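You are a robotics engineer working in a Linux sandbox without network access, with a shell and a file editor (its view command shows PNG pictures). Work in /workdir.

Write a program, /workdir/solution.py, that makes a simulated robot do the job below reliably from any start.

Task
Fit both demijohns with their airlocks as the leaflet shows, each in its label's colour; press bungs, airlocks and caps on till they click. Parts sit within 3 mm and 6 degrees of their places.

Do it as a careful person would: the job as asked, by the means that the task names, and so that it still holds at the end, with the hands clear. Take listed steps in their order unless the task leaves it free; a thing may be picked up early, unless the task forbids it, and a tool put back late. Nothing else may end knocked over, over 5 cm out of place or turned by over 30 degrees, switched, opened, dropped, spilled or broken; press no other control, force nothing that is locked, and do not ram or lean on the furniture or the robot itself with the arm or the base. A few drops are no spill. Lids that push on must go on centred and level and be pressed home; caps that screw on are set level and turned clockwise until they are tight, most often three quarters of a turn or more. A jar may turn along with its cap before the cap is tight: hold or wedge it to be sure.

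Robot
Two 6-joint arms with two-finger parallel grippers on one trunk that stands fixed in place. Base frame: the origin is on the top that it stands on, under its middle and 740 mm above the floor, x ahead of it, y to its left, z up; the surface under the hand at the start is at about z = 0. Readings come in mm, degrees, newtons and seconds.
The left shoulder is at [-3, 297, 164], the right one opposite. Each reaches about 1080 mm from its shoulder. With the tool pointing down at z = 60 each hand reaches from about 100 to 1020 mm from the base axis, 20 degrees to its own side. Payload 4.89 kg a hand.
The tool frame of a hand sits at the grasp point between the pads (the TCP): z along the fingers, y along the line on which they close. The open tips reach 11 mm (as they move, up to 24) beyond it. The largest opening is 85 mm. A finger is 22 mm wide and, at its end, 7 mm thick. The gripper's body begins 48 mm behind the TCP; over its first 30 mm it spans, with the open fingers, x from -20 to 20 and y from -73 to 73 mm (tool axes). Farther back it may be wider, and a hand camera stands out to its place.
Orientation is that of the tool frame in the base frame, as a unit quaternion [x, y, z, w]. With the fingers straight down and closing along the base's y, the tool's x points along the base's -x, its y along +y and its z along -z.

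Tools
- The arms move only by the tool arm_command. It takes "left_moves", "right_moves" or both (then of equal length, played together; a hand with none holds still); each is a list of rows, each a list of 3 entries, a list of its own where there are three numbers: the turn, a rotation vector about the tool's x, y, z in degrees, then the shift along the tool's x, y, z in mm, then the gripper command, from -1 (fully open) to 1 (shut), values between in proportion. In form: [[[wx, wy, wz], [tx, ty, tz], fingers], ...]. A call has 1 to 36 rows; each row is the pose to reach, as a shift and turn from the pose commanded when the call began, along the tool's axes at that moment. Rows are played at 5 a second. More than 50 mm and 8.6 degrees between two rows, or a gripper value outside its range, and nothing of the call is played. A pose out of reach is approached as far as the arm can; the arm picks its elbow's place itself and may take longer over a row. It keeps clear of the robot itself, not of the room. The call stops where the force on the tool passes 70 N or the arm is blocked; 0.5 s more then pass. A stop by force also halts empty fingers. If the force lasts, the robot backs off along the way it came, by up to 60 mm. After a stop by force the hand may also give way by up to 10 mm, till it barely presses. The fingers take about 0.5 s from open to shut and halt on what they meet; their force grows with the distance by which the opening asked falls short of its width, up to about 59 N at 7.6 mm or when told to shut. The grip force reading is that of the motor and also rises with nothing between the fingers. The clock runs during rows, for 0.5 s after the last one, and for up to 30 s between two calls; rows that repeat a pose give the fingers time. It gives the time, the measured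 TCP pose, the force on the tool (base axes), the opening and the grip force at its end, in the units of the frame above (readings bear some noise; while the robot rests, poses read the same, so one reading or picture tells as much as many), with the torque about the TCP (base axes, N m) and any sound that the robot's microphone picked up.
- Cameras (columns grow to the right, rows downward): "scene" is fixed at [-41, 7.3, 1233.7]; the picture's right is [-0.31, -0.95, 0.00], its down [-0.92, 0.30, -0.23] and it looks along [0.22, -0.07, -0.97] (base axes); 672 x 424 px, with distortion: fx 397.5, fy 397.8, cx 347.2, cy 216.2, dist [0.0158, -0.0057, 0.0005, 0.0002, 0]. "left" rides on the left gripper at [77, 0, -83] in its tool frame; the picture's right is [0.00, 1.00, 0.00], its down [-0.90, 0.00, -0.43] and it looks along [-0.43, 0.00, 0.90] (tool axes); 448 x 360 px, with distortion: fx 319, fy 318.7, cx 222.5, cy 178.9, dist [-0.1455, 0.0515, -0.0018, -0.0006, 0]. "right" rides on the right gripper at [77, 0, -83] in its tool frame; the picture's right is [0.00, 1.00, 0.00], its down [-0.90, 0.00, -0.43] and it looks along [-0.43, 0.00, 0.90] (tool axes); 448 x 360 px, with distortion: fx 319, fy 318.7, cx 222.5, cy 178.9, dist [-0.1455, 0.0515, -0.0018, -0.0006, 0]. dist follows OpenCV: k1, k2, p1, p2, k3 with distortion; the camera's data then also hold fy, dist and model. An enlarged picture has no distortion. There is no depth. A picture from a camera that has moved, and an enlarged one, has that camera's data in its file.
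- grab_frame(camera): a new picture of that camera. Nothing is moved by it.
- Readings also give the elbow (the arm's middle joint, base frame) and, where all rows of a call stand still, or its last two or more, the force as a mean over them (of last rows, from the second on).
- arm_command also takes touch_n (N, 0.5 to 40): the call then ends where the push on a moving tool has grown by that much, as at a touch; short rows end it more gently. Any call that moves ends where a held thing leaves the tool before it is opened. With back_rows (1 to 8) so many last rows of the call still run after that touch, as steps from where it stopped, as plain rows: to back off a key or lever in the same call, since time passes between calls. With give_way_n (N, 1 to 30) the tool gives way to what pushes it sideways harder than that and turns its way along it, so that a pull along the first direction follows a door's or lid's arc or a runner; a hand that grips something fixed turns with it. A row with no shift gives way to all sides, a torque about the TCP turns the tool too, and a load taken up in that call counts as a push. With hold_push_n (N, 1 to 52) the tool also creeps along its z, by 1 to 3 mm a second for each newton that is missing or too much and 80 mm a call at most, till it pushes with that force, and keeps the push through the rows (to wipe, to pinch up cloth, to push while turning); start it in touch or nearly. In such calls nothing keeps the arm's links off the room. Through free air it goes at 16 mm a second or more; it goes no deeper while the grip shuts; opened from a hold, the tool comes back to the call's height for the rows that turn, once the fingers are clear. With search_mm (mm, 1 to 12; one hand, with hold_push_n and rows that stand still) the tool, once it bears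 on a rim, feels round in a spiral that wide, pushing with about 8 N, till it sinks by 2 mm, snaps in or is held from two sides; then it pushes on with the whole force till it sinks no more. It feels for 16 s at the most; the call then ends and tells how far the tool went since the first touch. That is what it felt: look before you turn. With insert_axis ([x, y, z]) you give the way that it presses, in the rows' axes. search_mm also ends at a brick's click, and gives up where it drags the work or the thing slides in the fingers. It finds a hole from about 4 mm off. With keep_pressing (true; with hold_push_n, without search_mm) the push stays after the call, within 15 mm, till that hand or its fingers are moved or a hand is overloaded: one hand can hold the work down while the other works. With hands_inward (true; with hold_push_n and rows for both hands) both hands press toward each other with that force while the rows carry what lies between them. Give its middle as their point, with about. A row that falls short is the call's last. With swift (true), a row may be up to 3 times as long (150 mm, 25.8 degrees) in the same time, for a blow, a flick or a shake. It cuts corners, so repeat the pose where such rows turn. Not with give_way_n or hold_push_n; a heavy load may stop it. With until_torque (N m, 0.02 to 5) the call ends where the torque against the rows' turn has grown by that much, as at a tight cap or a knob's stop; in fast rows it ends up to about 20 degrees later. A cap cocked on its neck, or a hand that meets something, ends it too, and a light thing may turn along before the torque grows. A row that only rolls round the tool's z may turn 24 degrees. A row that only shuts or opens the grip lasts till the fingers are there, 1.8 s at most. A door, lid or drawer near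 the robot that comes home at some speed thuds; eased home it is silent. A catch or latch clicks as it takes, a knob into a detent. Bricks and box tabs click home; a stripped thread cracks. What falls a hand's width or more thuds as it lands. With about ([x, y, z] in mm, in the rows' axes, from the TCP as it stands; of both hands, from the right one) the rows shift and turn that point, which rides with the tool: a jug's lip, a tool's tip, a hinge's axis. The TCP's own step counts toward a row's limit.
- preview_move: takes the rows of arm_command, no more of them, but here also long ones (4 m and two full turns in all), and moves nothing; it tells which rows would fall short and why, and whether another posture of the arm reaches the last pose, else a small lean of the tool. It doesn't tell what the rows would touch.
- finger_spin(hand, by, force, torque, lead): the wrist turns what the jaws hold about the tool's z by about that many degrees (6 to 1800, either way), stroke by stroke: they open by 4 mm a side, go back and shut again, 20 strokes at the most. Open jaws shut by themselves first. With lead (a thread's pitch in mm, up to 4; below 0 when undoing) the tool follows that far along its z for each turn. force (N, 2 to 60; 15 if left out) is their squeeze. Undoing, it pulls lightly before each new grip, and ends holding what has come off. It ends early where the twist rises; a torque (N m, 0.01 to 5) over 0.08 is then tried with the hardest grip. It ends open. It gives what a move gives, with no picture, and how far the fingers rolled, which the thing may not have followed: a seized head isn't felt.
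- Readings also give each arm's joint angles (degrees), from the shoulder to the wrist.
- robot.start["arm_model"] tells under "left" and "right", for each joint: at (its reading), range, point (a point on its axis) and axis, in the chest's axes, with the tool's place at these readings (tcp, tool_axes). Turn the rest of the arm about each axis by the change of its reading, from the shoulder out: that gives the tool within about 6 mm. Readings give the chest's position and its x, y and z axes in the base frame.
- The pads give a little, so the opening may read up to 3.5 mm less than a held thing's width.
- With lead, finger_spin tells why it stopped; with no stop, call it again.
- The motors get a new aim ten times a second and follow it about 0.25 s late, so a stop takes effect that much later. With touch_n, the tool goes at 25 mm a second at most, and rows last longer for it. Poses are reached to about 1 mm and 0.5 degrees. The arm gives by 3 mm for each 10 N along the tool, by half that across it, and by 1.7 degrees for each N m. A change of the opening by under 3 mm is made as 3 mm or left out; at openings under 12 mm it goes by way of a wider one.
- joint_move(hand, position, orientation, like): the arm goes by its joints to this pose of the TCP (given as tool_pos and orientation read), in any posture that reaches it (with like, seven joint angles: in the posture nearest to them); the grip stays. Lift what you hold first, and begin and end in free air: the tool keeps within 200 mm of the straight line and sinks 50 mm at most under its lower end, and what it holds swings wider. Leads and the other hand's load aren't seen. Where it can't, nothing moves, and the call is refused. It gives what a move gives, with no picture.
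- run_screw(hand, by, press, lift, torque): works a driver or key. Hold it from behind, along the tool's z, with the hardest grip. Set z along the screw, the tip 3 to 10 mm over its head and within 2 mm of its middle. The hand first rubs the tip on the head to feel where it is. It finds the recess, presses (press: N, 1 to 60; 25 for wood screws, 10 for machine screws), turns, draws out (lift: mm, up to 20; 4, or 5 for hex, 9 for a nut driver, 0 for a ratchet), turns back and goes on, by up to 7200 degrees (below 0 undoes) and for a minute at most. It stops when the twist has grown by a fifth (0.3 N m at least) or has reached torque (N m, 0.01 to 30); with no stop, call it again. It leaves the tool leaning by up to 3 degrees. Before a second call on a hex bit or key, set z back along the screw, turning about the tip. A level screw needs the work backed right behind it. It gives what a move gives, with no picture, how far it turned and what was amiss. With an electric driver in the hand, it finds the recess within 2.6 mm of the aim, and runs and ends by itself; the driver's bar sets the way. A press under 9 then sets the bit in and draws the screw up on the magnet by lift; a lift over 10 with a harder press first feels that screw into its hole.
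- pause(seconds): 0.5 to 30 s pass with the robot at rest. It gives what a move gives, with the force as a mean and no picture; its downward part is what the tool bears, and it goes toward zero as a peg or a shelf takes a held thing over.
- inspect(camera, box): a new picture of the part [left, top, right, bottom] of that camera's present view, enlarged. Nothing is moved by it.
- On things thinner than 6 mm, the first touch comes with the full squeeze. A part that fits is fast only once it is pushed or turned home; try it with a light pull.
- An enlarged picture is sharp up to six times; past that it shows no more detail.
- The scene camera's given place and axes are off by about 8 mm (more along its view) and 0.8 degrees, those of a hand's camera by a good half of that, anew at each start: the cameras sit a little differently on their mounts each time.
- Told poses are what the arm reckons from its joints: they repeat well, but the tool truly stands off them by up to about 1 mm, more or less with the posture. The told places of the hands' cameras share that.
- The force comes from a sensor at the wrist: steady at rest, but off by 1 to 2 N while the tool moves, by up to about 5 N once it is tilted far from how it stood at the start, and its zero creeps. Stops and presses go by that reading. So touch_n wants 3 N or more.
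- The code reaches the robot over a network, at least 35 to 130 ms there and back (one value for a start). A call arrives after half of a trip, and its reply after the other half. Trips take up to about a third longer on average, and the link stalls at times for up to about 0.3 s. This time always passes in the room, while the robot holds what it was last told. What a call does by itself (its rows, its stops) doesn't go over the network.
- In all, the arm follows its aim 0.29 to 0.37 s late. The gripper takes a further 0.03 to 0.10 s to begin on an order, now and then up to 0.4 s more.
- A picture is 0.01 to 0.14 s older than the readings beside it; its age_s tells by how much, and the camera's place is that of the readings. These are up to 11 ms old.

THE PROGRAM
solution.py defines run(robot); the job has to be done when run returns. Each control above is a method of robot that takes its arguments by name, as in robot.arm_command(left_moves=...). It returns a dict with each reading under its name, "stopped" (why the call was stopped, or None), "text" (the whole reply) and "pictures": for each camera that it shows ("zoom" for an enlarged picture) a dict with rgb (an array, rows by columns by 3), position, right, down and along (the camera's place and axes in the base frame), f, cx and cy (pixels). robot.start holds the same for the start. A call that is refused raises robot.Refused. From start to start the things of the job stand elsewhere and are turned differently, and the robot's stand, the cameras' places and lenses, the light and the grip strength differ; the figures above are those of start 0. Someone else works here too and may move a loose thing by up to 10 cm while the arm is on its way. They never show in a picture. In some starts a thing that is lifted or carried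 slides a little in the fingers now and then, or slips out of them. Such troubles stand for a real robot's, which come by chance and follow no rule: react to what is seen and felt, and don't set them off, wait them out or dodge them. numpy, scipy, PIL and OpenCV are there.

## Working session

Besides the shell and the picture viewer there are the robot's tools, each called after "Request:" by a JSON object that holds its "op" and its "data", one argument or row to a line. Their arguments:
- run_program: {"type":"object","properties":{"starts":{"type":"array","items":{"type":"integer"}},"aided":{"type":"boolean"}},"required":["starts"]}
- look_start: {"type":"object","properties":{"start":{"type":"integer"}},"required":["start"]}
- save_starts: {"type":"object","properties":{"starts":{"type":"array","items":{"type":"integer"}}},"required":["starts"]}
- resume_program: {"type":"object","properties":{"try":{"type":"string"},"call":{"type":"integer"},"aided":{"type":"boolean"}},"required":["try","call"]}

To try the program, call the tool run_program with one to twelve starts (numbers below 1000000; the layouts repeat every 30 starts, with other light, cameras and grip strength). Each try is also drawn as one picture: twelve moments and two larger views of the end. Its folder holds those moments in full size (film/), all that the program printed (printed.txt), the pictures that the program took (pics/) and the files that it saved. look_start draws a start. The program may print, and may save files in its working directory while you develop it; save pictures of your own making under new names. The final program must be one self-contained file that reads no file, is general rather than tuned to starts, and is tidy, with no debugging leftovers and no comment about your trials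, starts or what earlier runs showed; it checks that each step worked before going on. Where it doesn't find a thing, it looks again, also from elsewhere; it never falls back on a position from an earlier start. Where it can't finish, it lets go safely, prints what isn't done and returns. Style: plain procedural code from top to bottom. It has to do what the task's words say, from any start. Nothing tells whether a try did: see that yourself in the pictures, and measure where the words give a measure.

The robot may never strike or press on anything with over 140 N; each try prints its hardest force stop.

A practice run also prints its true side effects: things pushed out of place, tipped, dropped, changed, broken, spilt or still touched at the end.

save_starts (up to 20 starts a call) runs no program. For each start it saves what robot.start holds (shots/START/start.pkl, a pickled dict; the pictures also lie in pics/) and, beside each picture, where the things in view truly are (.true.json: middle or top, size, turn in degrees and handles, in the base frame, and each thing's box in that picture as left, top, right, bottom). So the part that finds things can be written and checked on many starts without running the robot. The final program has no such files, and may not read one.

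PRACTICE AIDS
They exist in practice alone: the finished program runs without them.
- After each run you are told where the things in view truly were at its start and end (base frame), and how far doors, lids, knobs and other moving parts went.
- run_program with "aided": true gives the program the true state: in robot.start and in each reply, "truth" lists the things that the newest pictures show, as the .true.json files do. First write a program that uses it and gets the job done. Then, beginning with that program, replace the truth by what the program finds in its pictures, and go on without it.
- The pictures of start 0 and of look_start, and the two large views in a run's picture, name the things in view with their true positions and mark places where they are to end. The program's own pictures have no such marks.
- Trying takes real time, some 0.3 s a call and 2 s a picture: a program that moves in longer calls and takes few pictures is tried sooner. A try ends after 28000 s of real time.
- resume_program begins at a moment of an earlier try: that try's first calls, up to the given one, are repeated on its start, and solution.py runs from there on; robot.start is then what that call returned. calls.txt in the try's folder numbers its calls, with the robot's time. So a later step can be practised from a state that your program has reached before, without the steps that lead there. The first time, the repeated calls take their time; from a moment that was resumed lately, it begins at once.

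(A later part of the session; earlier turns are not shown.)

```bash
cd /workdir && cat src/p4_camera.py src/p5_parts.py src/p6_bench.py
```

```text
# ---------------------------------------------------------------- cameras

def take(job, hand, box_px=None):
    """A picture of a hand's camera, enlarged if a box is given."""
    if box_px is None:
        shot = call(job, "grab_frame", camera=hand)["pictures"][hand]
    else:
        shot = call(job, "inspect", camera=hand, box=box_px)["pictures"]["zoom"]
    return as_picture(job, hand, shot)


def as_picture(job, hand, shot):
    axes = Rotation.from_matrix(np.c_[shot["right"], shot["down"], shot["along"]]).as_matrix()
    told = make_pose(axes, shot["position"])
    return {"rgb": np.asarray(shot["rgb"]), "hand": hand, "told": told, "pose": told @ job["fix"][hand],
            "tool": tool_pose(job, hand), "opening": job["reading"][hand + "_grip_width"],
            "joints": [joints_now(job, h) for h in HANDS], "wood": job["wood"][hand],
            "focal": np.array([shot["f"], shot.get("fy", shot["f"])], float),
            "centre": np.array([shot["cx"], shot["cy"]], float),
            "dist": np.array(shot.get("dist", np.zeros(5)), float)}


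def project(picture, points):
    local = (np.asarray(points, float) - picture["pose"][:3, 3]) @ picture["pose"][:3, :3]
    depth = np.maximum(local[..., 2], 1.0)
    x, y = local[..., 0] / depth, local[..., 1] / depth
    k1, k2, p1, p2, _ = picture["dist"]
    r2 = np.minimum(x * x + y * y, 3.0)
    gain = 1 + k1 * r2 + k2 * r2 * r2
    bent = [x * gain + 2 * p1 * x * y + p2 * (r2 + 2 * x * x), y * gain + p1 * (r2 + 2 * y * y) + 2 * p2 * x * y]
    return np.clip(np.stack(bent, -1) * picture["focal"] + picture["centre"], -9999, 9999)


def on_level(picture, pixels, z):
    """Where the lines of sight through pixels meet the level z."""
    plain = (np.asarray(pixels, float).reshape(-1, 1, 2) - picture["centre"]) / picture["focal"]
    plain = cv2.undistortPoints(plain, np.eye(3), picture["dist"]).reshape(-1, 2)
    rays = np.c_[plain, np.ones(len(plain))] @ picture["pose"][:3, :3].T
    eye = picture["pose"][:3, 3]
    return eye + rays * ((z - eye[2]) / np.minimum(rays[:, 2], -1e-3))[:, None]


def sample(image, pixels):
    """Values of an image at pixels; nan outside of it."""
    rows = np.asarray(pixels, np.float32).reshape(-1, 2)
    image = np.asarray(image, np.float32)
    padded = np.resize(rows, (-(-len(rows) // 1000), 1000, 2))
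    values = cv2.remap(image, padded, None, cv2.INTER_LINEAR, borderValue=(np.nan,) * 4)
    return values.reshape((-1,) + image.shape[2:])[:len(rows)].reshape(np.shape(pixels)[:-1] + image.shape[2:])


def fill_hull(image, pixels, value):
    hull = cv2.convexHull(np.round(np.reshape(pixels, (-1, 2)) * 16).astype(np.int32))
    cv2.fillConvexPoly(image, hull, value, shift=4)


def finger_mask(picture):
    """The pixels that the camera's own fingers cover."""
    mask = np.zeros(picture["rgb"].shape[:2], np.uint8)
    y, tip = picture["opening"] / 2, tip_reach(picture["opening"])
    blocks = [((-12, 12), (y - 1, y + 9), (tip - 40, tip + 1)), ((-10, 10), (y + 5, y + 16), (tip - 45, tip - 4)),
              ((-21, 21), (y - 3, y + 34), (-70, tip - 38)), ((-21, 21), (0, 50), (-75, -47))]
    for side, block in itertools.product((1, -1), blocks):
        corners = np.array(list(itertools.product(*block)), float) * [1, side, 1]
        edges = (corners[:, None] + corners[None]) / 2
        fill_hull(mask, project(picture, apply(picture["tool"], edges.reshape(-1, 3))), 1)
    return mask > 0


def zoom_on(job, hand, place, size):
    """An enlarged picture of about size mm around a place."""
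    lens = dict(job["lens"][hand], pose=tool_pose(job, hand) @ job["mount"][hand] @ job["fix"][hand])
    height, width = lens["rgb"].shape[:2]
    reach = lens["focal"][0] * size / 2 / np.linalg.norm(place - lens["pose"][:3, 3])
    half = np.clip(reach, height / 12, height / 2) * np.array([width / height, 1])
    middle = np.clip(project(lens, place), half, [width, height] - half)
    return take(job, hand, [int(v) for v in np.r_[middle - half, middle + half]])


def level_grid(low, high, step, z):
    x, y = np.meshgrid(np.arange(low[0], high[0], step), np.arange(low[1], high[1], step), indexing="ij")
    return np.stack([x, y, np.full(x.shape, float(z))], -1)


def bench_marks(picture):
    """Marks in the bench's grain: their places at z = 0, and their descriptors."""
    middle = on_level(picture, picture["centre"] - [0, 40], 0)[0]
    low, step = middle[:2] - 400, 1.4
    pixels = project(picture, level_grid(low, low + 800, step, 0))
    grey = sample(cv2.cvtColor(picture["rgb"], cv2.COLOR_RGB2GRAY), pixels)
    usable = cv2.erode((sample(finger_mask(picture), pixels) == 0).astype(np.uint8), np.ones((13, 13)))
    sift = cv2.SIFT_create(contrastThreshold=0.01, edgeThreshold=8, enable_precise_upscale=True)
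    marks, descriptors = sift.detectAndCompute(np.nan_to_num(grey, nan=128).astype(np.uint8), usable)
    places = low + np.array([mark.pt[::-1] for mark in marks]).reshape(-1, 2) * step
    return np.c_[places, np.zeros(len(places))], descriptors


def calibrate(pictures):
    """The camera's true place on its mount, from marks that several pictures share; None if they are too few."""
    marks = [bench_marks(picture) for picture in pictures]
    pairs = []
    for i, j in itertools.combinations(range(len(pictures)), 2):
        if min(len(marks[i][0]), len(marks[j][0])) < 2:
            continue
        near = (np.linalg.norm(marks[i][0][:, None] - marks[j][0][None], axis=2) < 35).astype(np.uint8)
        found = [m[0] for m in cv2.BFMatcher().knnMatch(marks[i][1], marks[j][1], 2, near)
                 if len(m) == 2 and m[0].distance < min(0.7 * m[1].distance, 260)]
        if len(found) >= 8:
            sides = ((i, [m.queryIdx for m in found]), (j, [m.trainIdx for m in found]))
            pairs.append([(pictures[k]["told"], apply(np.linalg.inv(pictures[k]["pose"]), marks[k][0][rows]))
                          for k, rows in sides])
    if len(pairs) < 3:
        return None

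    def misfit(x):
        errors = []
        for pair in pairs:
            spots = []
            for told, local in pair:
                pose = told @ make_pose(turn(x[3:]), x[:3])
                rays = local @ pose[:3, :3].T
                spots.append(pose[:2, 3] - rays[:, :2] * pose[2, 3] / rays[:, 2:])
            errors.append((spots[0] - spots[1]).ravel())
        return np.concatenate(errors + [x[:3] / 10, x[3:]])

    x = np.zeros(6)
    for scale in (5, 1.5, 0.6):
        x = least_squares(misfit, x, loss="cauchy", f_scale=scale).x
    agreeing = (np.linalg.norm(misfit(x).reshape(-1, 2), axis=1) < 1.2).sum()
    return make_pose(turn(x[3:]), x[:3]) if agreeing >= 80 else None


# ---------------------------------------------------------------- seeing the parts
# A part's z is its axis, pointing up once it is fitted. Its shape is a stack of (look, rings of (z, radius)).

COLOURS = ("red", "green")
SHAPES = {
    "bung": [("hole", [(-15.1, 5)]), ("solid", [(-15, 10.5), (-9, 12), (1, 12)]),
             ("solid", [(1, 21), (14, 21), (15, 20)]), ("hole", [(15.1, 5)])],
    "airlock": [("solid", [(-39, 3.8), (-35, 4.8), (-17, 4.8)]), ("solid", [(-17, 11), (-9, 11)]),
                ("clear", [(-9, 18), (-8, 18)]), ("solid", [(-8, 18.2), (1, 18.2)]), ("clear", [(1, 18), (39, 18)])],
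    "cup": [("clear", [(-18, 10.5), (17, 10.5)]), ("white", [(17, 10.5), (18, 9.7)])],
    "cap": [("solid", [(-6, 21), (5, 21), (6, 20)])],
}
REST_TILTS = {"bung": (0, 59, 90, 180), "airlock": (0, 60, 90, 120, 180), "cup": (0, 90), "cap": (0, 90)}
RIM = ring(28)


def colour_ratios(rgb):
    logs = np.log(cv2.GaussianBlur(rgb.astype(np.float32), (0, 0), 0.7) + 8)
    return np.dstack([logs[..., 0] - logs[..., 1], logs[..., 1] - logs[..., 2], logs[..., 1]])


def tints(picture):
    """How red, green and white each pixel is, from 0 to 1, against the bench's wood."""
    if "tints" not in picture:
        warm, yellow, light = np.moveaxis(colour_ratios(picture["rgb"]) - picture["wood"], -1, 0)
        excess = np.exp(light) * (np.exp(warm) - 1)
        red = np.minimum((warm - 1.1 * yellow - 0.36) / 0.2, (excess - 0.07 * (light < 0)) / 0.06)
        green = np.minimum((0.62 * yellow - warm - 0.34) / 0.2, (-warm - 0.16) / 0.1)
        white = np.min([(-0.55 * warm - 0.83 * yellow - 0.14) / 0.32, (light + 1.0) / 0.5, -red, -green], 0)
        picture["tints"] = {name: np.clip(value + 0.5, 0, 1).astype(np.float32)
                            for name, value in (("red", red), ("green", green), ("white", white))}
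    return picture["tints"]


def unhidden(picture):
    """1 for the pixels where a part may show, 0 for the others."""
    if "unhidden" not in picture:
        picture["unhidden"] = (~finger_mask(picture)).astype(np.float32)
    return picture["unhidden"]


def outline_points(kind, pose):
    rings = [entry for _, piece in SHAPES[kind] for entry in piece]
    return apply(pose, np.vstack([RIM * radius + z * UP for z, radius in rings]))


def draw_part(picture, kind, pose):
    """The part as this camera would see it: its coloured and its clear pixels."""
    coloured, clear = np.zeros((2,) + picture["rgb"].shape[:2], np.uint8)
    eye = (picture["pose"][:3, 3] - pose[:3, 3]) @ pose[:3, 2]
    for look, rings in sorted(SHAPES[kind], key=lambda piece: -max(piece[1][0][0] - eye, eye - piece[1][-1][0])):
        pixels = project(picture, apply(pose, [RIM * radius + z * UP for z, radius in rings]))
        if look == "clear":
            piece = np.zeros_like(clear)
            fill_hull(piece, pixels, 255)
            coloured &= ~(piece & 192)
            fill_hull(clear, pixels, int(215 - 105 * abs(pose[2, 2])))
        else:
            fill_hull(coloured, pixels, 255 * (look == "solid"))
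            fill_hull(clear, pixels, 255 * (look == "white"))
    return coloured, clear


def shrink(image, by):
    return cv2.resize(image, None, fx=1 / by, fy=1 / by, interpolation=cv2.INTER_AREA).astype(np.float32)


def layers(picture, kind, colour):
    """What a drawn part is compared with: (which drawn layer, its tint in the picture, its weight)."""
    seen = tints(picture)
    if kind == "cup":
        return [(1, seen["white"], 1.0)]
    return [(0, seen[colour], 1.0)] + [(1, seen["white"], 0.4)] * (kind == "airlock")


def match(pictures, kind, colour, pose):
    """The area in mm2 that the part explains in each picture, less the area that it contradicts; and its own area."""
    gains, areas = [], []
    for picture in pictures:
        drawn = draw_part(picture, kind, pose)
        scale = (np.linalg.norm(pose[:3, 3] - picture["pose"][:3, 3]) / picture["focal"][0]) ** 2
        shown = [(drawn[k] / np.float32(255), tint, weight * scale * unhidden(picture))
                 for k, tint, weight in layers(picture, kind, colour)]
        gains.append(sum((value * (2 * tint - value) * weight).sum() for value, tint, weight in shown))
        areas.append(sum((value * value * weight).sum() for value, _, weight in shown))
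    return np.array(gains), np.array(areas)


def explained(pictures, kind, colour, pose):
    """The same as a share of the part's own area."""
    gains, areas = match(pictures, kind, colour, pose)
    return gains.sum() / max(areas.sum(), 100)


def best_shift(pictures, kind, colour, pose, shifts, penalty):
    """Of the given shifts of a pose, the one that fits the pictures best: (score, shifted pose)."""
    total = -penalty
    for picture in pictures:
        drawn = draw_part(picture, kind, pose)
        anchor = project(picture, pose[:3, 3])
        scale = (5 * np.linalg.norm(pose[:3, 3] - picture["pose"][:3, 3]) / picture["focal"][0]) ** 2
        at = (project(picture, pose[:3, 3] + shifts) - anchor) / 5
        for k, tint, weight in layers(picture, kind, colour):
            stamp = shrink(drawn[k], 5) / 255
            left, top, width, height = cv2.boundingRect((stamp > 0).astype(np.uint8))
            if width:
                evidence = np.pad(shrink(2 * tint * unhidden(picture) - 1, 5), 30, constant_values=-1)
                stamp = stamp[top:top + height, left:left + width]
                fit = cv2.matchTemplate(evidence, stamp, cv2.TM_CCORR) + (stamp * (1 - stamp)).sum()
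                total = total + weight * scale * np.nan_to_num(sample(fit, at + [left + 30, top + 30]), nan=-999)
    best = np.argmax(total)
    return total[best], shifted(pose, shifts[best])


def refine(pictures, kind, colour, pose, slides, pivots, stiffness=0.02):
    """The pose, slid along and pivoted about the given directions till its outline fits the pictures."""
    slides, pivots = np.reshape(slides, (-1, 3)), np.reshape(pivots, (-1, 3))
    x = np.zeros(len(slides) + len(pivots))

    def moved(x):
        return make_pose(turn(2.5 * x[len(slides):] @ pivots) @ pose[:3, :3], pose[:3, 3] + x[:len(slides)] @ slides)

    for coarse, step in ((10, 1.0), (4, 0.4)):
        targets = [[(k, shrink(tint, coarse), coarse / 4 * np.sqrt(weight) * shrink(unhidden(picture), coarse))
                    for k, tint, weight in layers(picture, kind, colour)] for picture in pictures]

        def misfit(x):
            drawn = [draw_part(picture, kind, moved(x)) for picture in pictures]
            return np.concatenate([((shrink(own[k], coarse) / 255 - tint) * weight).ravel()
                                   for own, target in zip(drawn, targets) for k, tint, weight in target]
                                  + [np.sqrt(stiffness) * x])

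        errors = misfit(x)
        for _ in range(12):
            slopes = np.array([misfit(x + d) - misfit(x - d) for d in step * np.eye(len(x))]) / (2 * step)
            change = np.clip(-np.linalg.solve(slopes @ slopes.T, slopes @ errors), -4, 4)
            trials = [(x + share * change, misfit(x + share * change)) for share in (0.5, 1, 2.5)]
            new_x, new_errors = min(trials, key=lambda trial: trial[1] @ trial[1])
            if new_errors @ new_errors > errors @ errors - 0.02:
                break
            x, errors = new_x, new_errors
    return moved(x)


def edge_field(picture):
    """For each pixel the edge that runs through it, as a vector at twice its angle, up to 1 long if it is plain."""
    if "edges" not in picture:
        smooth = cv2.GaussianBlur(picture["rgb"].astype(np.float32), (0, 0), 1.0)
        across, down = cv2.Sobel(smooth, -1, 1, 0), cv2.Sobel(smooth, -1, 0, 1)
        field = np.dstack([(across ** 2 - down ** 2).sum(2), 2 * (across * down).sum(2)])
        faint = (0.15 * smooth.mean(2) + 8) ** 2
        picture["edges"] = field / (cv2.dilate(np.linalg.norm(field, axis=2), np.ones((5, 5))) + faint)[..., None]
    return picture["edges"]


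def edge_directions(picture, points, steps):
    """The directions, as in edge_field, of edges that lead from points by steps; and their lengths in pixels."""
    x, y = (project(picture, points + steps / 2) - project(picture, points - steps / 2)).T
    return unit(np.c_[y * y - x * x, -2 * x * y]), np.hypot(x, y)


def contour(picture, kind, pose):
    """The part's edges that the picture should show: points on them, and their directions times their lengths."""
    points, steps = [], []
    for _, rings in SHAPES[kind]:
        corners = apply(pose, np.vstack([RIM * radius + z * UP for z, radius in rings]))
        hull = corners[cv2.convexHull(project(picture, corners).astype(np.float32), returnPoints=False)[:, 0]]
        for a, b in zip(hull, np.roll(hull, -1, 0)):
            count = int(np.linalg.norm(b - a) / 2.5) + 1
            points += [a + (k + 0.5) / count * (b - a) for k in range(count)]
            steps += [(b - a) / count] * count
    points, steps = np.array(points), np.array(steps)
    pixels = project(picture, points)
    aside = 2 * unit(project(picture, points + steps) - pixels)[:, ::-1] * [1, -1]
    drawn = np.dstack(draw_part(picture, kind, pose))
    shown = np.abs(sample(drawn, pixels + aside) - sample(drawn, pixels - aside)).max(1) > 30
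    shown &= sample(unhidden(picture), pixels) > 0.99
    directions, lengths = edge_directions(picture, points, steps)
    return points[shown], (directions * lengths[:, None])[shown]


def fit_edges(pictures, kind, pose, slides, pivots):
    """Slides and pivots a pose, by about the given vectors at most, onto the pictures' edges: (share on edges, pose)."""
    slides, pivots = np.reshape(slides, (-1, 3)), np.reshape(pivots, (-1, 3))
    rng, count, x, score = np.random.default_rng(0), len(slides) + len(pivots), 0.0, 0.0
    for spread, tries in ((0.6, 4000), (0.25, 1500), (0.1, 600), (0.04, 600), (0.015, 300)):
        changes = np.vstack([np.zeros(count), rng.normal(0, spread, (tries, count))])
        total, length = np.zeros(tries + 1), 100.0
        for picture in pictures:
            points, edges = contour(picture, kind, pose)
            if len(points):
                moves = [np.tile(slide, (len(points), 1)) for slide in slides]
                moves += [np.cross(np.radians(pivot), points - pose[:3, 3]) for pivot in pivots]
                pixels = project(picture, points)
                slopes = 10 * (project(picture, points + np.array(moves) / 10) - pixels)
                found = np.nan_to_num(sample(edge_field(picture), pixels + np.tensordot(changes, slopes, 1)))
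                total += (found * edges).sum((1, 2))
                length += np.linalg.norm(edges, axis=1).sum()
        shares = total / max(length - 100, 100)
        best = np.argmax(shares - 0.04 * ((x + changes) ** 2).sum(1))
        x, score, change = x + changes[best], shares[best], changes[best]
        pose = make_pose(turn(change[len(slides):] @ pivots) @ pose[:3, :3], pose[:3, 3] + change[:len(slides)] @ slides)
    return score, pose


def resting(kind, place, tilt, heading, level=0.0):
    """The pose of a part that rests on a level, its axis tilted from upright toward a heading."""
    pose = make_pose(turn([0, 0, heading]) @ turn([0, tilt, 0]), [place[0], place[1], 0])
    return shifted(pose, (level - outline_points(kind, pose)[:, 2].min()) * UP)


# ---------------------------------------------------------------- seeing the bench

BENCH_LOW, BENCH_HIGH = np.array([-70.0, -670.0]), np.array([780.0, 690.0])
NECK_TOP, NECK_SPACING, BOARD_HALF = 198.0, 170.0, (72, 170, 8)
BLOCKS = [{"half": (68, 32, 10), "holes": 36, "bore": 28}, {"half": (72, 40, 14), "holes": 38, "bore": 11}]
SHEET_FOOT, SHEET_TOP, EASEL_BACK, SHEET_HALF = np.array([0, -96.0, 0]), np.array([0, 40.0, 265]), 96.0, 210.0


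def disc(diameter):
    return cv2.getStructuringElement(cv2.MORPH_ELLIPSE, (int(diameter) | 1,) * 2)


def level_map(pictures, images, z, step, feature):
    """A feature of the pictures, laid onto the level z and averaged over those that show each spot."""
    grid = level_grid(BENCH_LOW, BENCH_HIGH, step, z)
    total, count = np.zeros((2,) + grid.shape[:2], np.float32)
    for picture, image in zip(pictures, images):
        pixels = project(picture, grid)
        shown = sample(finger_mask(picture), pixels) == 0
        total += shown * feature(np.nan_to_num(sample(image, pixels)))
        count += shown
    return total / (count + 0.3)


def best_layout(marks, step, headings, combine):
    """The pose on the bench at which marks (map, x, y) together score highest, and that score."""
    best = (-np.inf, None)
    for heading in headings:
        axes = turn([0, 0, heading])
        moved = [cv2.warpAffine(values, np.c_[np.eye(2), -(axes @ [x, y, 0])[1::-1] / step], values.shape[::-1])
                 for values, x, y in marks]
        scores = combine(moved, axis=0)
        cell = np.unravel_index(np.argmax(scores), scores.shape)
        if scores[cell] > best[0]:
            best = (scores[cell], make_pose(axes, [*(BENCH_LOW + step * np.array(cell)), 0]))
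    return best


def find_board(pictures):
    """The board that holds the demijohns, by its four bright bolts on dark wood."""
    def bolt(flat):
        around = cv2.morphologyEx(flat, cv2.MORPH_OPEN, disc(9))
        return cv2.GaussianBlur(np.clip(flat[..., 0] - around[..., 0], 0, 1.2), (0, 0), 1.2) * (around[..., 1] > 0)

    images = [np.dstack([np.log(p["rgb"][..., 2] + 8.0), colour_ratios(p["rgb"])[..., 1] + 0.3 - p["wood"][1]])
              for p in pictures]
    bolts = np.sqrt(level_map(pictures, images, 20, 2, bolt))
    marks = [(bolts, x, y) for x in (-60, 60) for y in (-158, 158)]
    return best_layout(marks, 2, np.arange(-90, 90, 1.0), np.mean)


def find_block(pictures, block):
    """A loose block, by its two dark holes in pale wood."""
    def hole(flat):
        around = cv2.morphologyEx(flat[..., 0], cv2.MORPH_CLOSE, disc(block["bore"] / 2 + 5))
        coloured = cv2.dilate(flat[..., 1], disc(block["bore"] / 2 + 5)) > 0.6
        depth = np.clip(around - flat[..., 0], 0, 1.2) * (around > -0.6) * ~coloured
        spot = cv2.GaussianBlur(depth, (0, 0), block["bore"] / 8)
        return np.maximum(spot - 2 * cv2.blur(depth, (block["bore"] + 7,) * 2) * (block["bore"] < 20), 0)

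    images = [np.dstack([colour_ratios(p["rgb"])[..., 2] - p["wood"][2], np.max(list(tints(p).values()), 0)])
              for p in pictures]
    holes = level_map(pictures, images, 2 * block["half"][2], 2, hole)
    return best_layout([(holes, x * block["holes"], 0) for x in (-1, 1)], 2, np.arange(0, 180, 3.0), np.min)


def find_easel(pictures):
    """The leaflet's easel, by its leaning white sheet."""
    images = [cv2.morphologyEx(tints(p)["white"], cv2.MORPH_CLOSE, disc(25)) for p in pictures]
    marks = []
    for share in (0.03, 0.25, 0.5, 0.75, 0.97):
        _, y, z = SHEET_FOOT + share * (SHEET_TOP - SHEET_FOOT)
        paper = level_map(pictures, images, z, 6, lambda flat: 2 * flat - 1)
        across = np.linspace(-0.97, 0.97, 11) * SHEET_HALF
        marks += [(paper, x, y) for x in across]
        if share < 0.1:
            marks += [(-paper, x, y - 11) for x in across] + [(-paper, x * (SHEET_HALF + 7), y) for x in (-1, 1) * 3]
    return best_layout(marks, 6, np.arange(-170, -10, 2.0), np.mean)


def easel_solids(easel):
    top, solids = SHEET_TOP, []
    for foot, half in ((SHEET_FOOT, SHEET_HALF), (np.array([0, EASEL_BACK, 0]), SHEET_HALF)):
        lean = turn([-np.degrees(np.arctan2(top[1] - foot[1], top[2])), 0, 0])
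        solids.append(box(easel @ make_pose(lean, (top + foot) / 2), [half + 8, 10, np.linalg.norm(top - foot) / 2 + 8]))
    return solids


def demijohn_solids(neck):
    foot = make_pose(np.eye(3), neck * [1, 1, 0])
    return [drum(foot, radius, 0, top) for radius, top in ((63, 116), (53, 132), (41, 147), (30, 162), (22, NECK_TOP))]


def hidden_mask(picture, solids):
    """The pixels that these solids, the arms and the fingers cover."""
    mask = finger_mask(picture).astype(np.uint8)
    corners = np.array(list(itertools.product((-1, 1), repeat=3)))
    shapes = []
    for solid in solids + MAST:
        half = solid["half"] + 4
        local = corners * half if len(half) == 3 else np.vstack([RIM * half[0] + z * half[1] * UP for z in (-1, 1)])
        points = apply(solid["pose"], local)
        shapes.append(np.vstack([points + share * (np.roll(points, k, 0) - points)
                                 for share in (0.25, 0.5) for k in (0, 1, 2, 4, len(points) // 2)]))
    for hand, joints in zip(HANDS, picture["joints"]):
        rods = arm_rods(hand, joints) if hand != picture["hand"] else skeleton(hand, joints)[1].values()
        shapes += [np.vstack([end + (radius + 6) * RIM @ picture["pose"][:3, :3].T for end in np.linspace(a, b, 8)])
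                   for a, b, radius in rods]
    for points in shapes:
        ahead = points[(points - picture["pose"][:3, 3]) @ picture["pose"][:3, 2] > 20]
        if len(ahead) > 2:
            fill_hull(mask, project(picture, ahead), 1)
    return mask > 0


def sightings(pictures, solids):
    """Red, green and white spots that may be parts, the likeliest first."""
    spots = []
    for picture in pictures:
        shown = ~hidden_mask(picture, solids)
        for colour, tint in tints(picture).items():
            solid = cv2.morphologyEx((shown & (tint > 0.62)).astype(np.uint8), cv2.MORPH_OPEN, disc(3))
            count, labels, stats, middles = cv2.connectedComponentsWithStats(solid)
            for k in range(1, count):
                place = on_level(picture, middles[k], 28 if colour == "white" else 18)[0]
                area = stats[k, 4] * (np.linalg.norm(place - picture["pose"][:3, 3]) / picture["focal"][0]) ** 2
                on_bench = (place[:2] > BENCH_LOW).all() and (place[:2] < BENCH_HIGH).all()
                if on_bench and (170 if colour == "white" else 70) < area < 5000:
                    strength = min(area / 400, 1) * tint[labels == k].mean() ** 4 * (0.5 if colour == "white" else 1)
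                    spots.append({"place": place, "colour": colour, "strength": strength})
    support = [sum(b["strength"] for b in spots if np.linalg.norm(a["place"] - b["place"]) < 18) for a in spots]
    return [spots[k] for k in np.argsort(support)[::-1]]


def circles_centre(picture, guess, inner, outer):
    """The spot near a guess, seen from above, round which edges run in circles of these radii; and how plainly."""
    grey = cv2.GaussianBlur(np.log(picture["rgb"].sum(2, dtype=np.float32) + 24), (0, 0), 1.0)
    slope = np.dstack([cv2.Sobel(grey, cv2.CV_32F, 1, 0), cv2.Sobel(grey, cv2.CV_32F, 0, 1)])
    slope /= np.sqrt((slope ** 2).sum(2, keepdims=True) + 0.1 ** 2)
    rim = project(picture, guess + ring(72)) - project(picture, guess)
    for reach, step in ((9, 0.4), (0.6, 0.1)):
        middles = guess + level_grid([-reach] * 2, [reach + 0.01] * 2, step, 0).reshape(-1, 3)
        pixels = project(picture, middles)[:, None, None] + np.arange(inner, outer, step + 0.1)[:, None, None] * rim
        outward = (np.nan_to_num(sample(slope, pixels)) * unit(rim)).sum(-1)
        scores = (outward.mean(2) ** 2).mean(1)
        guess = middles[np.argmax(scores)]
    return guess, scores.max()


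def label_tints(picture, neck):
    """How much strong red and green, in mm2, the near side of a demijohn shows."""
    outward = ring(180)
    outward = outward[outward @ unit((picture["pose"][:3, 3] - neck) * [1, 1, 0]) > 0.35]
    points = neck * [1, 1, 0] + 60.5 * outward[:, None] + np.arange(40, 105)[:, None] * UP
    warm, yellow, _ = np.moveaxis(sample(colour_ratios(picture["rgb"]) - picture["wood"], project(picture, points)), -1, 0)
    return 2.1 * np.array([((warm > 0.85) & (yellow > -0.4)).sum(), ((warm < -0.55) & (yellow > -0.2)).sum()])
```

```bash
cd /workdir && cat src/p7_search.py src/p8_grasp.py
```

```text
# ---------------------------------------------------------------- finding things

SURVEY = np.array([[-14.0, -2, 80, 53, 96, -13], [25, -14, 100, 65, 111, -63], [27, -9, 91, 100, 99, -154],
                   [37, -10, 93, 71, 80, 36], [7, -38, 104, 65, 66, 97]])
UNSEEN = box(make_pose(np.eye(3), [530, 100, 0]), [350, 600, 275])
STEPS = ("bung", "airlock", "cup", "cap")
SEATS = {"bung": -1.0, "airlock": 31.0, "cup": 43.0, "cap": 68.0}
AIRLOCK_RIM = 70.0
HULLS = {"bung": [(12.5, -15, 1), (21, 1, 15)], "airlock": [(5, -39, -17), (11, -17, -9), (18, -9, 39)],
         "cup": [(10.5, -18, 18)], "cap": [(21, -6, 6)]}
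TOP_CIRCLES = {None: (0, 15, 22.5), "bung": (14, 19, 22), "airlock": (70, 15, 19), "cup": (70, 15, 19)}


def seat_pose(neck, kind):
    return make_pose(np.eye(3), neck + SEATS[kind] * UP)


def part_solids(kind, pose):
    return [drum(pose, *hull) for hull in HULLS[kind]]


def standing_solids(job):
    fitted = [solid for colour, neck in job["necks"].items() for kind in job["fitted"][colour]
              for solid in part_solids(kind, seat_pose(neck, kind))]
    return job["tall"] + fitted


def known_solids(job):
    loose = [solid for part in job["parts"] for solid in part_solids(part["kind"], part["pose"])]
    return standing_solids(job) + job["low"] + loose


def eyes_round(place, distance, elevations, headings=range(0, 360, 30)):
    return np.array([place + turn([0, 0, heading]) @ turn([0, -elevation, 0]) @ [distance, 0, 0]
                     for elevation in elevations for heading in headings])


def blocked_share(eye, place, solids, rods):
    """The share of the lines of sight to a place that run through solids or rods."""
    ends = place + np.vstack([18 * ring(8), [[0, 0, 0]] * 2])
    lines = (eye + np.linspace(0.08, 0.95, 40)[:, None, None] * (ends - eye)).reshape(-1, 3)
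    gaps = [solid_distance(solid, lines) for solid in solids]
    gaps += [rod_distance(a, b, lines[None])[0] - radius for a, b, radius in rods]
    return (np.min(gaps, 0).reshape(40, -1).min(0) < 0).mean()


def look_at(job, place, eyes, size, hands=HANDS, dislike=0.0):
    """An enlarged picture of a place from one of the eyes, or None if none of them can be reached."""
    solids, options = standing_solids(job) + job["low"] + MAST, []
    rolls = [make_pose(turn([0, 0, roll]), [0, 0, 0]) for roll in range(0, 360, 30)]
    for hand in hands:
        other = other_hand(hand)
        blocked = np.array([blocked_share(eye, place, solids, arm_rods(other, PARKED)) for eye in eyes])
        to_tool = np.linalg.inv(job["mount"][hand] @ job["fix"][hand])
        joints = joints_for(hand, [pose_along(eye, place - eye) @ roll @ to_tool for eye in eyes for roll in rolls])
        room, own = checker(job, hand, 85, other_joints=PARKED, floor=60)(joints)
        costs = (joint_cost(joints, joints_now(job, hand)) + joint_cost(joints_now(job, other), PARKED)
                 + np.repeat(500 * blocked + dislike, len(rolls)) + job["rng"].uniform(0, 15, len(joints)))
        usable = (room > 20) & (own > 8) & np.repeat(blocked < 0.55, len(rolls))
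        options += [(costs[k], hand, joints[k], eyes[k // len(rolls)]) for k in np.flatnonzero(usable)]
    options = [(hand, joints) for _, hand, joints, eye in sorted(options, key=lambda option: option[0])[:40]
               if blocked_share(eye, place, [], skeleton(hand, joints)[1].values()) == 0]
    for hand, joints in options[::3][:4]:
        job["opening"][hand] = 85
        if reach(job, hand, joints):
            return zoom_on(job, hand, place, size)
    return None


def survey(job, hand, spread):
    """Pictures of the bench from above; spread varies the places that they are taken from."""
    pictures = []
    job["opening"][hand] = 85
    for joints in SURVEY:
        choices = joints + spread * job["rng"].normal(0, [1, 1, 1, 1, 1, 5], (30, 6))
        room, own = checker(job, hand, 85, other_joints=PARKED)(choices)
        if reach(job, hand, choices[np.argmax(np.minimum(np.minimum(room, own), 15))]):
            pictures.append(take(job, hand))
    return pictures


def learn_bench(job):
    """Calibrates both hand cameras and finds the board, the easel and the blocks; False without the board."""
    pictures = {hand: [] for hand in HANDS}
    for spread in (0, 6, 9):
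        fixes = []
        for hand in HANDS:
            pictures[hand] += survey(job, hand, spread)
            if not pictures[hand]:
                return False
            fixes.append(calibrate(pictures[hand]))
            job["fix"][hand] = np.eye(4) if fixes[-1] is None else fixes[-1]
            job["wood"][hand] = np.median([colour_ratios(p["rgb"])[:200] for p in pictures[hand]], axis=(0, 1, 2))
        views = [dict(p, pose=p["told"] @ job["fix"][h], wood=job["wood"][h]) for h in HANDS for p in pictures[h]]
        board_score, board = find_board(views)
        easel_score, easel = find_easel(views)
        if board_score > 0.5 and easel_score > 0.25 and all(fix is not None for fix in fixes):
            break
    if board_score < 0.5:
        return False
    job["unlabelled"] = [apply(board, [0, side * NECK_SPACING / 2, NECK_TOP]) for side in (1, -1)]
    job["tall"] = [solid for neck in job["unlabelled"] for solid in demijohn_solids(neck)] + easel_solids(easel)
    job["tall"].append(box(shifted(board, 40 * UP), [22, 30, 40]))
    job["board"] = box(shifted(board, BOARD_HALF[2] * UP), BOARD_HALF)
    note_loose_things(job, views)
    return True


def note_loose_things(job, pictures):
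    job["low"] = [job["board"]]
    for block in BLOCKS:
        score, pose = find_block(pictures, block)
        if score > 0.35:
            job["low"].append(box(shifted(pose, block["half"][2] * UP), block["half"]))
    job["spots"] = sightings(pictures, standing_solids(job))


def read_labels(job):
    """Tells the demijohns apart by the colours of their labels; False if they can't be read."""
    areas = np.zeros((2, 2))
    for heading in (180, 130, 230, 70, 290, 0):
        for k, neck in enumerate(job["unlabelled"]):
            place = neck * [1, 1, 0] + turn([0, 0, heading]) @ [68, 0, 70]
            picture = look_at(job, place, eyes_round(place, 280, (45, 55), heading + np.array([-25, 0, 25])), 150)
            if picture is not None:
                areas[k] += label_tints(picture, neck)
        straight, crossed = areas[0, 0] + areas[1, 1], areas[0, 1] + areas[1, 0]
        if max(straight, crossed) > 3 * min(straight, crossed) + 150:
            job["necks"] = dict(zip(COLOURS, job["unlabelled"][::1 if straight > crossed else -1]))
            return True
    return False


def look_down(job, place, hands):
    return look_at(job, place, np.array([place + height * UP for height in (190, 220, 260)]), 70, hands, [0, 30, 60])


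def measure_neck(job, colour, hand):
    """The neck's place as this arm finds it, from straight above; None if it doesn't show."""
    rise, inner, outer = TOP_CIRCLES[([None] + job["fitted"][colour])[-1]]
    for _ in range(3):
        if (colour, hand) in job["measured"]:
            break
        top = job["necks"][colour] + rise * UP
        picture = look_down(job, top, [hand])
        if picture is not None:
            middle, plainness = circles_centre(picture, top, inner, outer)
            if plainness > 0.12:
                job["necks"][colour] = middle - rise * UP
                if np.linalg.norm(middle - top) < 3:
                    job["measured"][colour, hand] = middle - rise * UP
    return job["measured"].get((colour, hand))


def settle(job, pictures, kind, colour, guess):
    """The best pose near a guess, as (score, pose): as it rests, unless it fits clearly better when free."""
    level = refine(pictures, kind, colour, guess, np.eye(3)[:2], UP)
    free = level if kind == "cup" else refine(pictures, kind, colour, level, np.eye(3), level[:3, :2].T)
    (level_gain, area), (free_gain, _) = (match(pictures, kind, colour, pose) for pose in (level, free))
    toll = {"airlock": 0.015, "cup": 0.08}.get(kind, 0.04) * area.sum()
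    return max((level_gain.sum(), level), (free_gain.sum() - toll, free), key=lambda option: option[0])


def recognise(job, pictures, place, tint):
    """The part that the pictures show at a place, or None."""
    for picture in pictures:
        for part in job["parts"]:
            unhidden(picture)[np.maximum(*draw_part(picture, part["kind"], part["pose"])) > 0] = 0
    levels = [0.0] + [2 * solid["half"][2] for solid in job["low"] if solid_distance(solid, place * [1, 1, 0]) < 15]
    shifts = np.vstack([level_grid([-42, -42], [43, 43], 1.5, z).reshape(-1, 3) for z in levels])
    kinds = ([("cup", None)] + [("airlock", colour) for colour in COLOURS] if tint == "white"
             else [(kind, tint) for kind in ("bung", "airlock", "cap")])
    options = []
    for kind, colour in kinds:
        astray = np.maximum(np.linalg.norm(shifts[:, :2], axis=1) - (30 if kind == "airlock" else 12), 0)
        guesses = [max((best_shift(pictures, kind, colour, resting(kind, place, tilt, heading), shifts, 15 * astray)
                        for heading in (range(0, 360, 20) if tilt % 180 else [0])), key=lambda guess: guess[0])
                   for tilt in REST_TILTS[kind]]
        options += [(score, kind, colour, pose) for score, pose in guesses]
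    options = [(*settle(job, pictures, kind, colour, pose), kind, colour)
               for _, kind, colour, pose in sorted(options, key=lambda option: -option[0])[:4]]
    _, pose, kind, colour = max(options, key=lambda option: option[0])
    gains, areas = match(pictures, kind, colour, pose)
    if gains.sum() < 0.5 * areas.sum() or (gains < 0.2 * areas).any() or areas.min() < 100:
        return None
    return {"kind": kind, "colour": colour, "pose": pose}


def two_views(job, place):
    """Two close pictures of a place from different sides; fewer if it is hemmed in."""
    eyes = eyes_round(place, 260, (50, 65, 80))
    dislike, pictures = np.repeat([0.0, 70, 140], 12), []
    for _ in range(2):
        picture = look_at(job, place, eyes, 150, dislike=dislike)
        if picture is None:
            break
        pictures.append(picture)
        between_views = np.array([angle_between(eye - place, picture["pose"][:3, 3] - place) for eye in eyes])
        eyes, dislike = eyes[between_views > 22], (dislike + 6 * np.maximum(55 - between_views, 0))[between_views > 22]
    return pictures


def examine(job, spot):
    """Looks closely at a spot, and lists the part that is there."""
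    pictures = two_views(job, spot["place"])
    part = recognise(job, pictures, spot["place"], spot["colour"]) if pictures else None
    job["spots"] = [other for other in job["spots"] if other is not spot and not (part is None and same_spot(other, spot))]
    if part is None:
        job["barren"].append(spot)
    else:
        alike = known_parts(job, part["kind"], part["colour"])
        for old in alike[:-1] if part["kind"] == "cup" else alike:
            forget(job, old)
        job["parts"].append(part)


def same_spot(a, b):
    return a["colour"] == b["colour"] and np.linalg.norm(a["place"] - b["place"]) < 18


def known_parts(job, kind, colour):
    return [part for part in job["parts"] if part["kind"] == kind and part["colour"] in (colour, None)]


def forget(job, part):
    job["parts"] = [other for other in job["parts"] if other is not part]


def examine_spots(job, wanted, limit):
    """Goes through the likeliest spots that no known part accounts for, till the wanted (kind, colour) are known."""
    for _ in range(limit):
        missing = [(kind, colour) for kind, colour in wanted
                   if len(known_parts(job, kind, colour)) < (wanted.count((kind, colour)) if colour is None else 1)]
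        colours = {colour for _, colour in missing} | {"white" for kind, _ in missing if kind in ("airlock", "cup")}
        known = [solid for part in job["parts"] for solid in part_solids(part["kind"], part["pose"])]
        spots = [spot for spot in job["spots"] if spot["colour"] in colours
                 and all(solid_distance(solid, spot["place"]) > 10 for solid in known)]
        if not spots:
            return
        examine(job, min(spots, key=lambda spot: sum(same_spot(spot, other) for other in job["barren"])))


def named(kind, colour):
    """A part's kind and its own colour; the cups have none."""
    return kind, None if kind == "cup" else colour


def search(job, kind, colour, near):
    """The known parts of a kind; while there is none, looks round a place if one is given, then all over the bench."""
    if near is not None and not known_parts(job, kind, colour):
        place, pictures = np.array([near[0], near[1], 20.0]), []
        eyes = eyes_round(place, 430, (60, 75, 88))
        for _ in range(2):
            picture = look_at(job, place, eyes, 1000)
            if picture is not None:
                pictures.append(picture)
                eyes = eyes[np.linalg.norm(eyes - picture["pose"][:3, 3], axis=1) > 170]
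        job["spots"] = sightings(pictures, standing_solids(job))
        examine_spots(job, [named(kind, colour)], 2)
    for spread in (0, 6, 9, 12):
        if not known_parts(job, kind, colour):
            note_loose_things(job, [picture for hand in HANDS for picture in survey(job, hand, spread)])
            examine_spots(job, [named(kind, colour)], 5)
    return known_parts(job, kind, colour)


# ---------------------------------------------------------------- choosing a grip
# A grip is the part's pose in the tool frame: the fingers close across the part's axis. A grip's rule gives
# span: where along its axis the part is held; within: the stretch of that axis that the fingers keep to;
# hold: the length of contact that is wanted; pitch: the handiest angle between the fingers and the axis.

ANYWHERE = (-99, 99)
SEAT_RULES = {
    "bung": {"kind": "bung", "width": 42, "squeeze": 37, "span": (1, 14), "within": (2.5, 99), "hold": 11, "pitch": 0},
    "airlock": {"kind": "airlock", "width": 36, "squeeze": 29, "span": (3, 38), "within": (-2, 99), "hold": 20, "pitch": -45},
    "cup": {"kind": "cup", "width": 21, "squeeze": 15, "span": (-18, 17.5), "within": (4, 99), "hold": 6, "pitch": 0},
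    "cap": {"kind": "cap", "width": 42, "squeeze": 35, "span": (-6, 5.5), "within": (-40, 99), "hold": 9, "pitch": 0},
}
STEM_RULE = {"kind": "airlock", "width": 10, "squeeze": 3, "span": (-35, -18), "within": (-99, -18.5), "hold": 12, "pitch": 90}
SPARE_TILTS = {"bung": (0, 59, 90), "airlock": (90,), "cup": (0, 90), "cap": (0, 90, 180)}
LEAST_ROOM = -3
PARKS = np.array([PARKED, [60, -20, 45, 25, 90, 0], [-60, -20, 45, 25, 90, 0], [-100, -20, 45, 25, 90, 0]])
SPINS = np.array([make_pose(turn([0, 0, angle]), [0, 0, 0]) for angle in range(0, 360, 15)])


def fingertips(width):
    """The corners of the fingers' ends in the tool frame."""
    return np.array([(x, y * (width / 2 + 7), tip_reach(width) - back)
                     for x in (-11, 11) for y in (-1, 1) for back in (0, 30)])


def grips_at(rule, pitch):
    """The sound grips at a pitch and their costs, the best first."""
    axes, tip = turn([0, 180 - pitch, 0]), tip_reach(rule["width"])
    origins = level_grid([-45, -25], [45.1, 65], 1.5, 0).reshape(-1, 3)[:, [0, 2, 1]]
    line = origins[:, None] + np.arange(*rule["span"], 0.5)[:, None] * axes[:, 2]
    contact = np.min([0.5 * ((np.abs(p[..., 0]) < 10.5) & (p[..., 2] < tip) & (p[..., 2] > tip - 30)).sum(1)
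                      for p in (line - 1.5 * axes[:, 0], line, line + 1.5 * axes[:, 0])], 0)
    corners = fingertips(rule["width"]) @ axes[:, 2] - (origins @ axes[:, 2])[:, None]
    off_middle = np.abs(([0, 0, tip - 8] - origins) @ axes[:, 0])
    costs = 20 * np.maximum(1 - contact / rule["hold"], 0) + 0.25 * off_middle
    if rule is SEAT_RULES[rule["kind"]]:
        costs += ((0.6 if rule["kind"] == "cup" else 0.05) * (rule["span"][1] - corners.min(1))
                  + abs(pitch - rule["pitch"]) / 8 + 10 * (rule["kind"] == "airlock" and 0 < pitch < 75))
    sound = np.flatnonzero((corners.min(1) >= rule["within"][0]) & (corners.max(1) <= rule["within"][1])
                           & (contact >= max(4, 0.4 * rule["hold"])))
    sound = sound[np.argsort(costs[sound])]
    return np.array([make_pose(axes, origin) for origin in origins[sound]]).reshape(-1, 4, 4), costs[sound]


def load_of(hold):
    """A held part as balls in the tool frame."""
    return np.array([[*apply(hold["grip"], [0, 0, z]), radius + 2] for radius, low, high in HULLS[hold["rule"]["kind"]]
                     for z in np.linspace(low + 4, high - 4, 3)])


def tools_round(pose, grip):
    """The tool poses, all round its axis, that hold a part at this pose."""
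    return pose @ SPINS @ np.linalg.inv(grip)


def bench_path(tool):
    """From clear above the bench down to a tool pose on it."""
    return [shifted(tool, up * UP - back * tool[:3, 2]) for up, back in ((70, 45), (50, 22), (30, 0), (14, 0), (0, 0))]


def seat_path(tool):
    return [shifted(tool, up * UP) for up in (75, 50, 25, 12)]


def over_bench(tools, rule, gap):
    """Which tool poses point down enough, with their fingertips at least a gap above the bench."""
    tips = tools[..., 2, :3] @ fingertips(rule["width"]).T + tools[..., 2, 3:]
    return (tips.min(-1) > gap) & (tools[..., 2, 2] < -0.4) & (np.abs(tools[..., 2, 1]) < 0.55)


def tightness(room):
    return 1.2 * np.maximum(12 - room, 0) + 6 * np.maximum(2 - room, 0)


def path_costs(job, hand, paths, opening, load, other_joints, least):
    """A cost for each path of tool poses, the higher the less room it has; infinite under the least room."""
    if not len(paths):
        return np.zeros(0)
    joints = joints_for(hand, paths)
    room, own = (v.reshape(len(paths), -1).min(1) for v in checker(job, hand, opening, None, other_joints, -12)(joints))
    joints = joints.reshape(len(paths), -1, 6)
    costs = tightness(room) + 0.5 * np.maximum(15 - own, 0) + np.abs(joints[:, 0, 4] - 90) / 30
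    costs[(room < least) | (own < 1) | (np.abs(np.diff(joints, axis=1)).max((1, 2)) > 25)] = np.inf
    usable = np.flatnonzero(np.isfinite(costs))
    if len(usable):
        costs[usable[checker(job, hand, opening, load, other_joints)(joints[usable, 0])[0] < 6]] = np.inf
    return costs


def seat_options(job, hold, seat):
    """The tool poses that bring a held part to its seat, with their costs, the best first."""
    tools, width = tools_round(seat, hold["grip"]), hold["rule"]["width"]
    if hold["rule"]["kind"] == "cup":
        rim = seat[2, 3] - SEATS["cup"] + AIRLOCK_RIM
        tools[:, 2, 3] += rim - apply(tools[0], fingertips(width))[:, 2].min()
    paths = [seat_path(tool) for tool in tools]
    costs = path_costs(job, hold["hand"], paths, width + 12, load_of(hold), hold["other_joints"], 4)
    return [(costs[k], tools[k]) for k in np.argsort(costs) if np.isfinite(costs[k])]


def spare_place(job, hand):
    """An open place on the bench within easy reach of this hand."""
    places = level_grid([200, -480], [560, 481], 20, 10).reshape(-1, 3)
    room = np.min([solid_distance(solid, places) for solid in known_solids(job) + MAST], 0)
    handy = np.linalg.norm(places[:, :2] - [450, 300 if hand == "left" else -300], axis=1)
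    return places[np.argmax(np.minimum(room, 110) - 0.12 * handy)]


def spare_options(job, hold):
    """The tool poses that lay a held part down at a spare place, as handily as may be, the best first."""
    place, rule, options = spare_place(job, hold["hand"]), hold["rule"], []
    for rank, tilt in enumerate(SPARE_TILTS[rule["kind"]]):
        tools = np.vstack([tools_round(resting(rule["kind"], place, tilt, heading), hold["grip"])
                           for heading in (range(0, 360, 30) if tilt % 180 else [0])])
        tools = tools[over_bench(tools, rule, -1.5) & (np.abs(tools[:, 2, 1]) < 0.1)]
        paths = [bench_path(tool) for tool in tools]
        costs = path_costs(job, hold["hand"], paths, rule["width"] + 12, load_of(hold), hold["other_joints"], 2)
        options += [(cost + 15 * rank, tool) for cost, tool in zip(costs, tools) if np.isfinite(cost)]
    return sorted(options, key=lambda option: option[0])


def hand_room(tools, opening, solids):
    """The room that the front of the hand has at each of these tool poses."""
    balls = hand_balls(opening)
    points = balls[:, :3] @ tools[:, :3, :3].transpose(0, 2, 1) + tools[:, None, :3, 3]
    room = points[..., 2].min(1) + 8
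    for solid in solids:
        near = np.linalg.norm(points - solid["pose"][:3, 3], axis=2) < np.linalg.norm(solid["half"]) + balls[:, 3] + 12
        gaps = np.full(near.shape, 12.0)
        gaps[near] = solid_distance(solid, points[near]) - np.broadcast_to(balls[:, 3], near.shape)[near]
        room = np.minimum(room, gaps.min(1))
    return room


def ways_to_take(job, pose, rule):
    """Ways for a hand to take a part at this pose, whatever its arm has to do, the best first."""
    solids, ways = known_solids(job) + MAST, []
    for pitch in range(-165, 181, 15):
        grips, costs = grips_at(rule, pitch)
        all_tools = pose @ SPINS[:, None] @ np.linalg.inv(grips)
        for tools, usable in zip(all_tools, over_bench(all_tools, rule, 1.5)):
            best, way, rows = np.inf, None, np.flatnonzero(usable)
            for some, (spare, toll) in itertools.product((rows[:6], rows[6::2]), ((20, 0), (10, 4), (5, 8))):
                if len(some) and costs[some[0]] + toll < best:
                    room = hand_room(tools[some], rule["width"] + spare, solids)
                    total = np.where(room > LEAST_ROOM, costs[some] + toll + tightness(room), np.inf)
                    if total.min() < best:
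                        best, k = total.min(), some[np.argmin(total)]
                        way = {"rule": rule, "grip": grips[k], "tool": tools[k], "opening": rule["width"] + spare,
                               "cost": costs[k] + toll}
            if way is not None:
                awkward = 6 * (1 + way["tool"][2, 2]) + 25 * abs(way["tool"][2, 1])
                ways.append((best + awkward, dict(way, cost=way["cost"] + awkward)))
    return [way for _, way in sorted(ways, key=lambda entry: entry[0])]


def plan_pick(job, ways, goal_options, other_joints, limit):
    """The best of these ways with a hand that can also take the part on to a goal; None if all cost over the limit."""
    best, goals = None, {}
    for way, hand in itertools.product(ways, HANDS):
        plan, tool = dict(way, hand=hand, other_joints=other_joints), way["tool"]
        plan["cost"] += 40 * sum(h == hand and apart(tool, failed)[0] < 15 and apart(tool, failed)[1] < 25
                                 for h, failed in job["failed"])
        plan["cost"] += joint_cost(joints_for(hand, tool)[0], joints_now(job, hand)) / 100
        if plan["cost"] < limit:
            plan["cost"] += path_costs(job, hand, [bench_path(tool)], way["opening"], load_of(way), other_joints, LEAST_ROOM)[0]
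        if plan["cost"] < limit:
            key = hand, way["grip"].tobytes()
            if key not in goals:
                goals[key] = min([cost for cost, _ in goal_options(plan)], default=np.inf)
            plan["cost"] += goals[key]
        if plan["cost"] < limit:
            best, limit = plan, plan["cost"]
    return best


def choose_plan(job, part, seat):
    """How to take a part: straight to its seat if that goes well, else to lay it down better first; or None."""
    rule, best, limit = SEAT_RULES[part["kind"]], None, np.inf
    for rule in [rule, dict(rule, within=ANYWHERE)] + [STEM_RULE] * (part["kind"] == "airlock"):
        direct = rule is SEAT_RULES[part["kind"]]
        ways = ways_to_take(job, part["pose"], rule) if limit > 40 else []
        for park in PARKS:
            toll = 30 * (not direct) + 8 * (park[0] != PARKED[0])
            plan = plan_pick(job, ways, lambda hold: seat_options(job, hold, seat) if direct else spare_options(job, hold),
                             park, limit - toll)
            if plan is not None:
                best, limit = dict(plan, direct=direct), plan["cost"] + toll
            if limit < 35:
                break
    return best
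```

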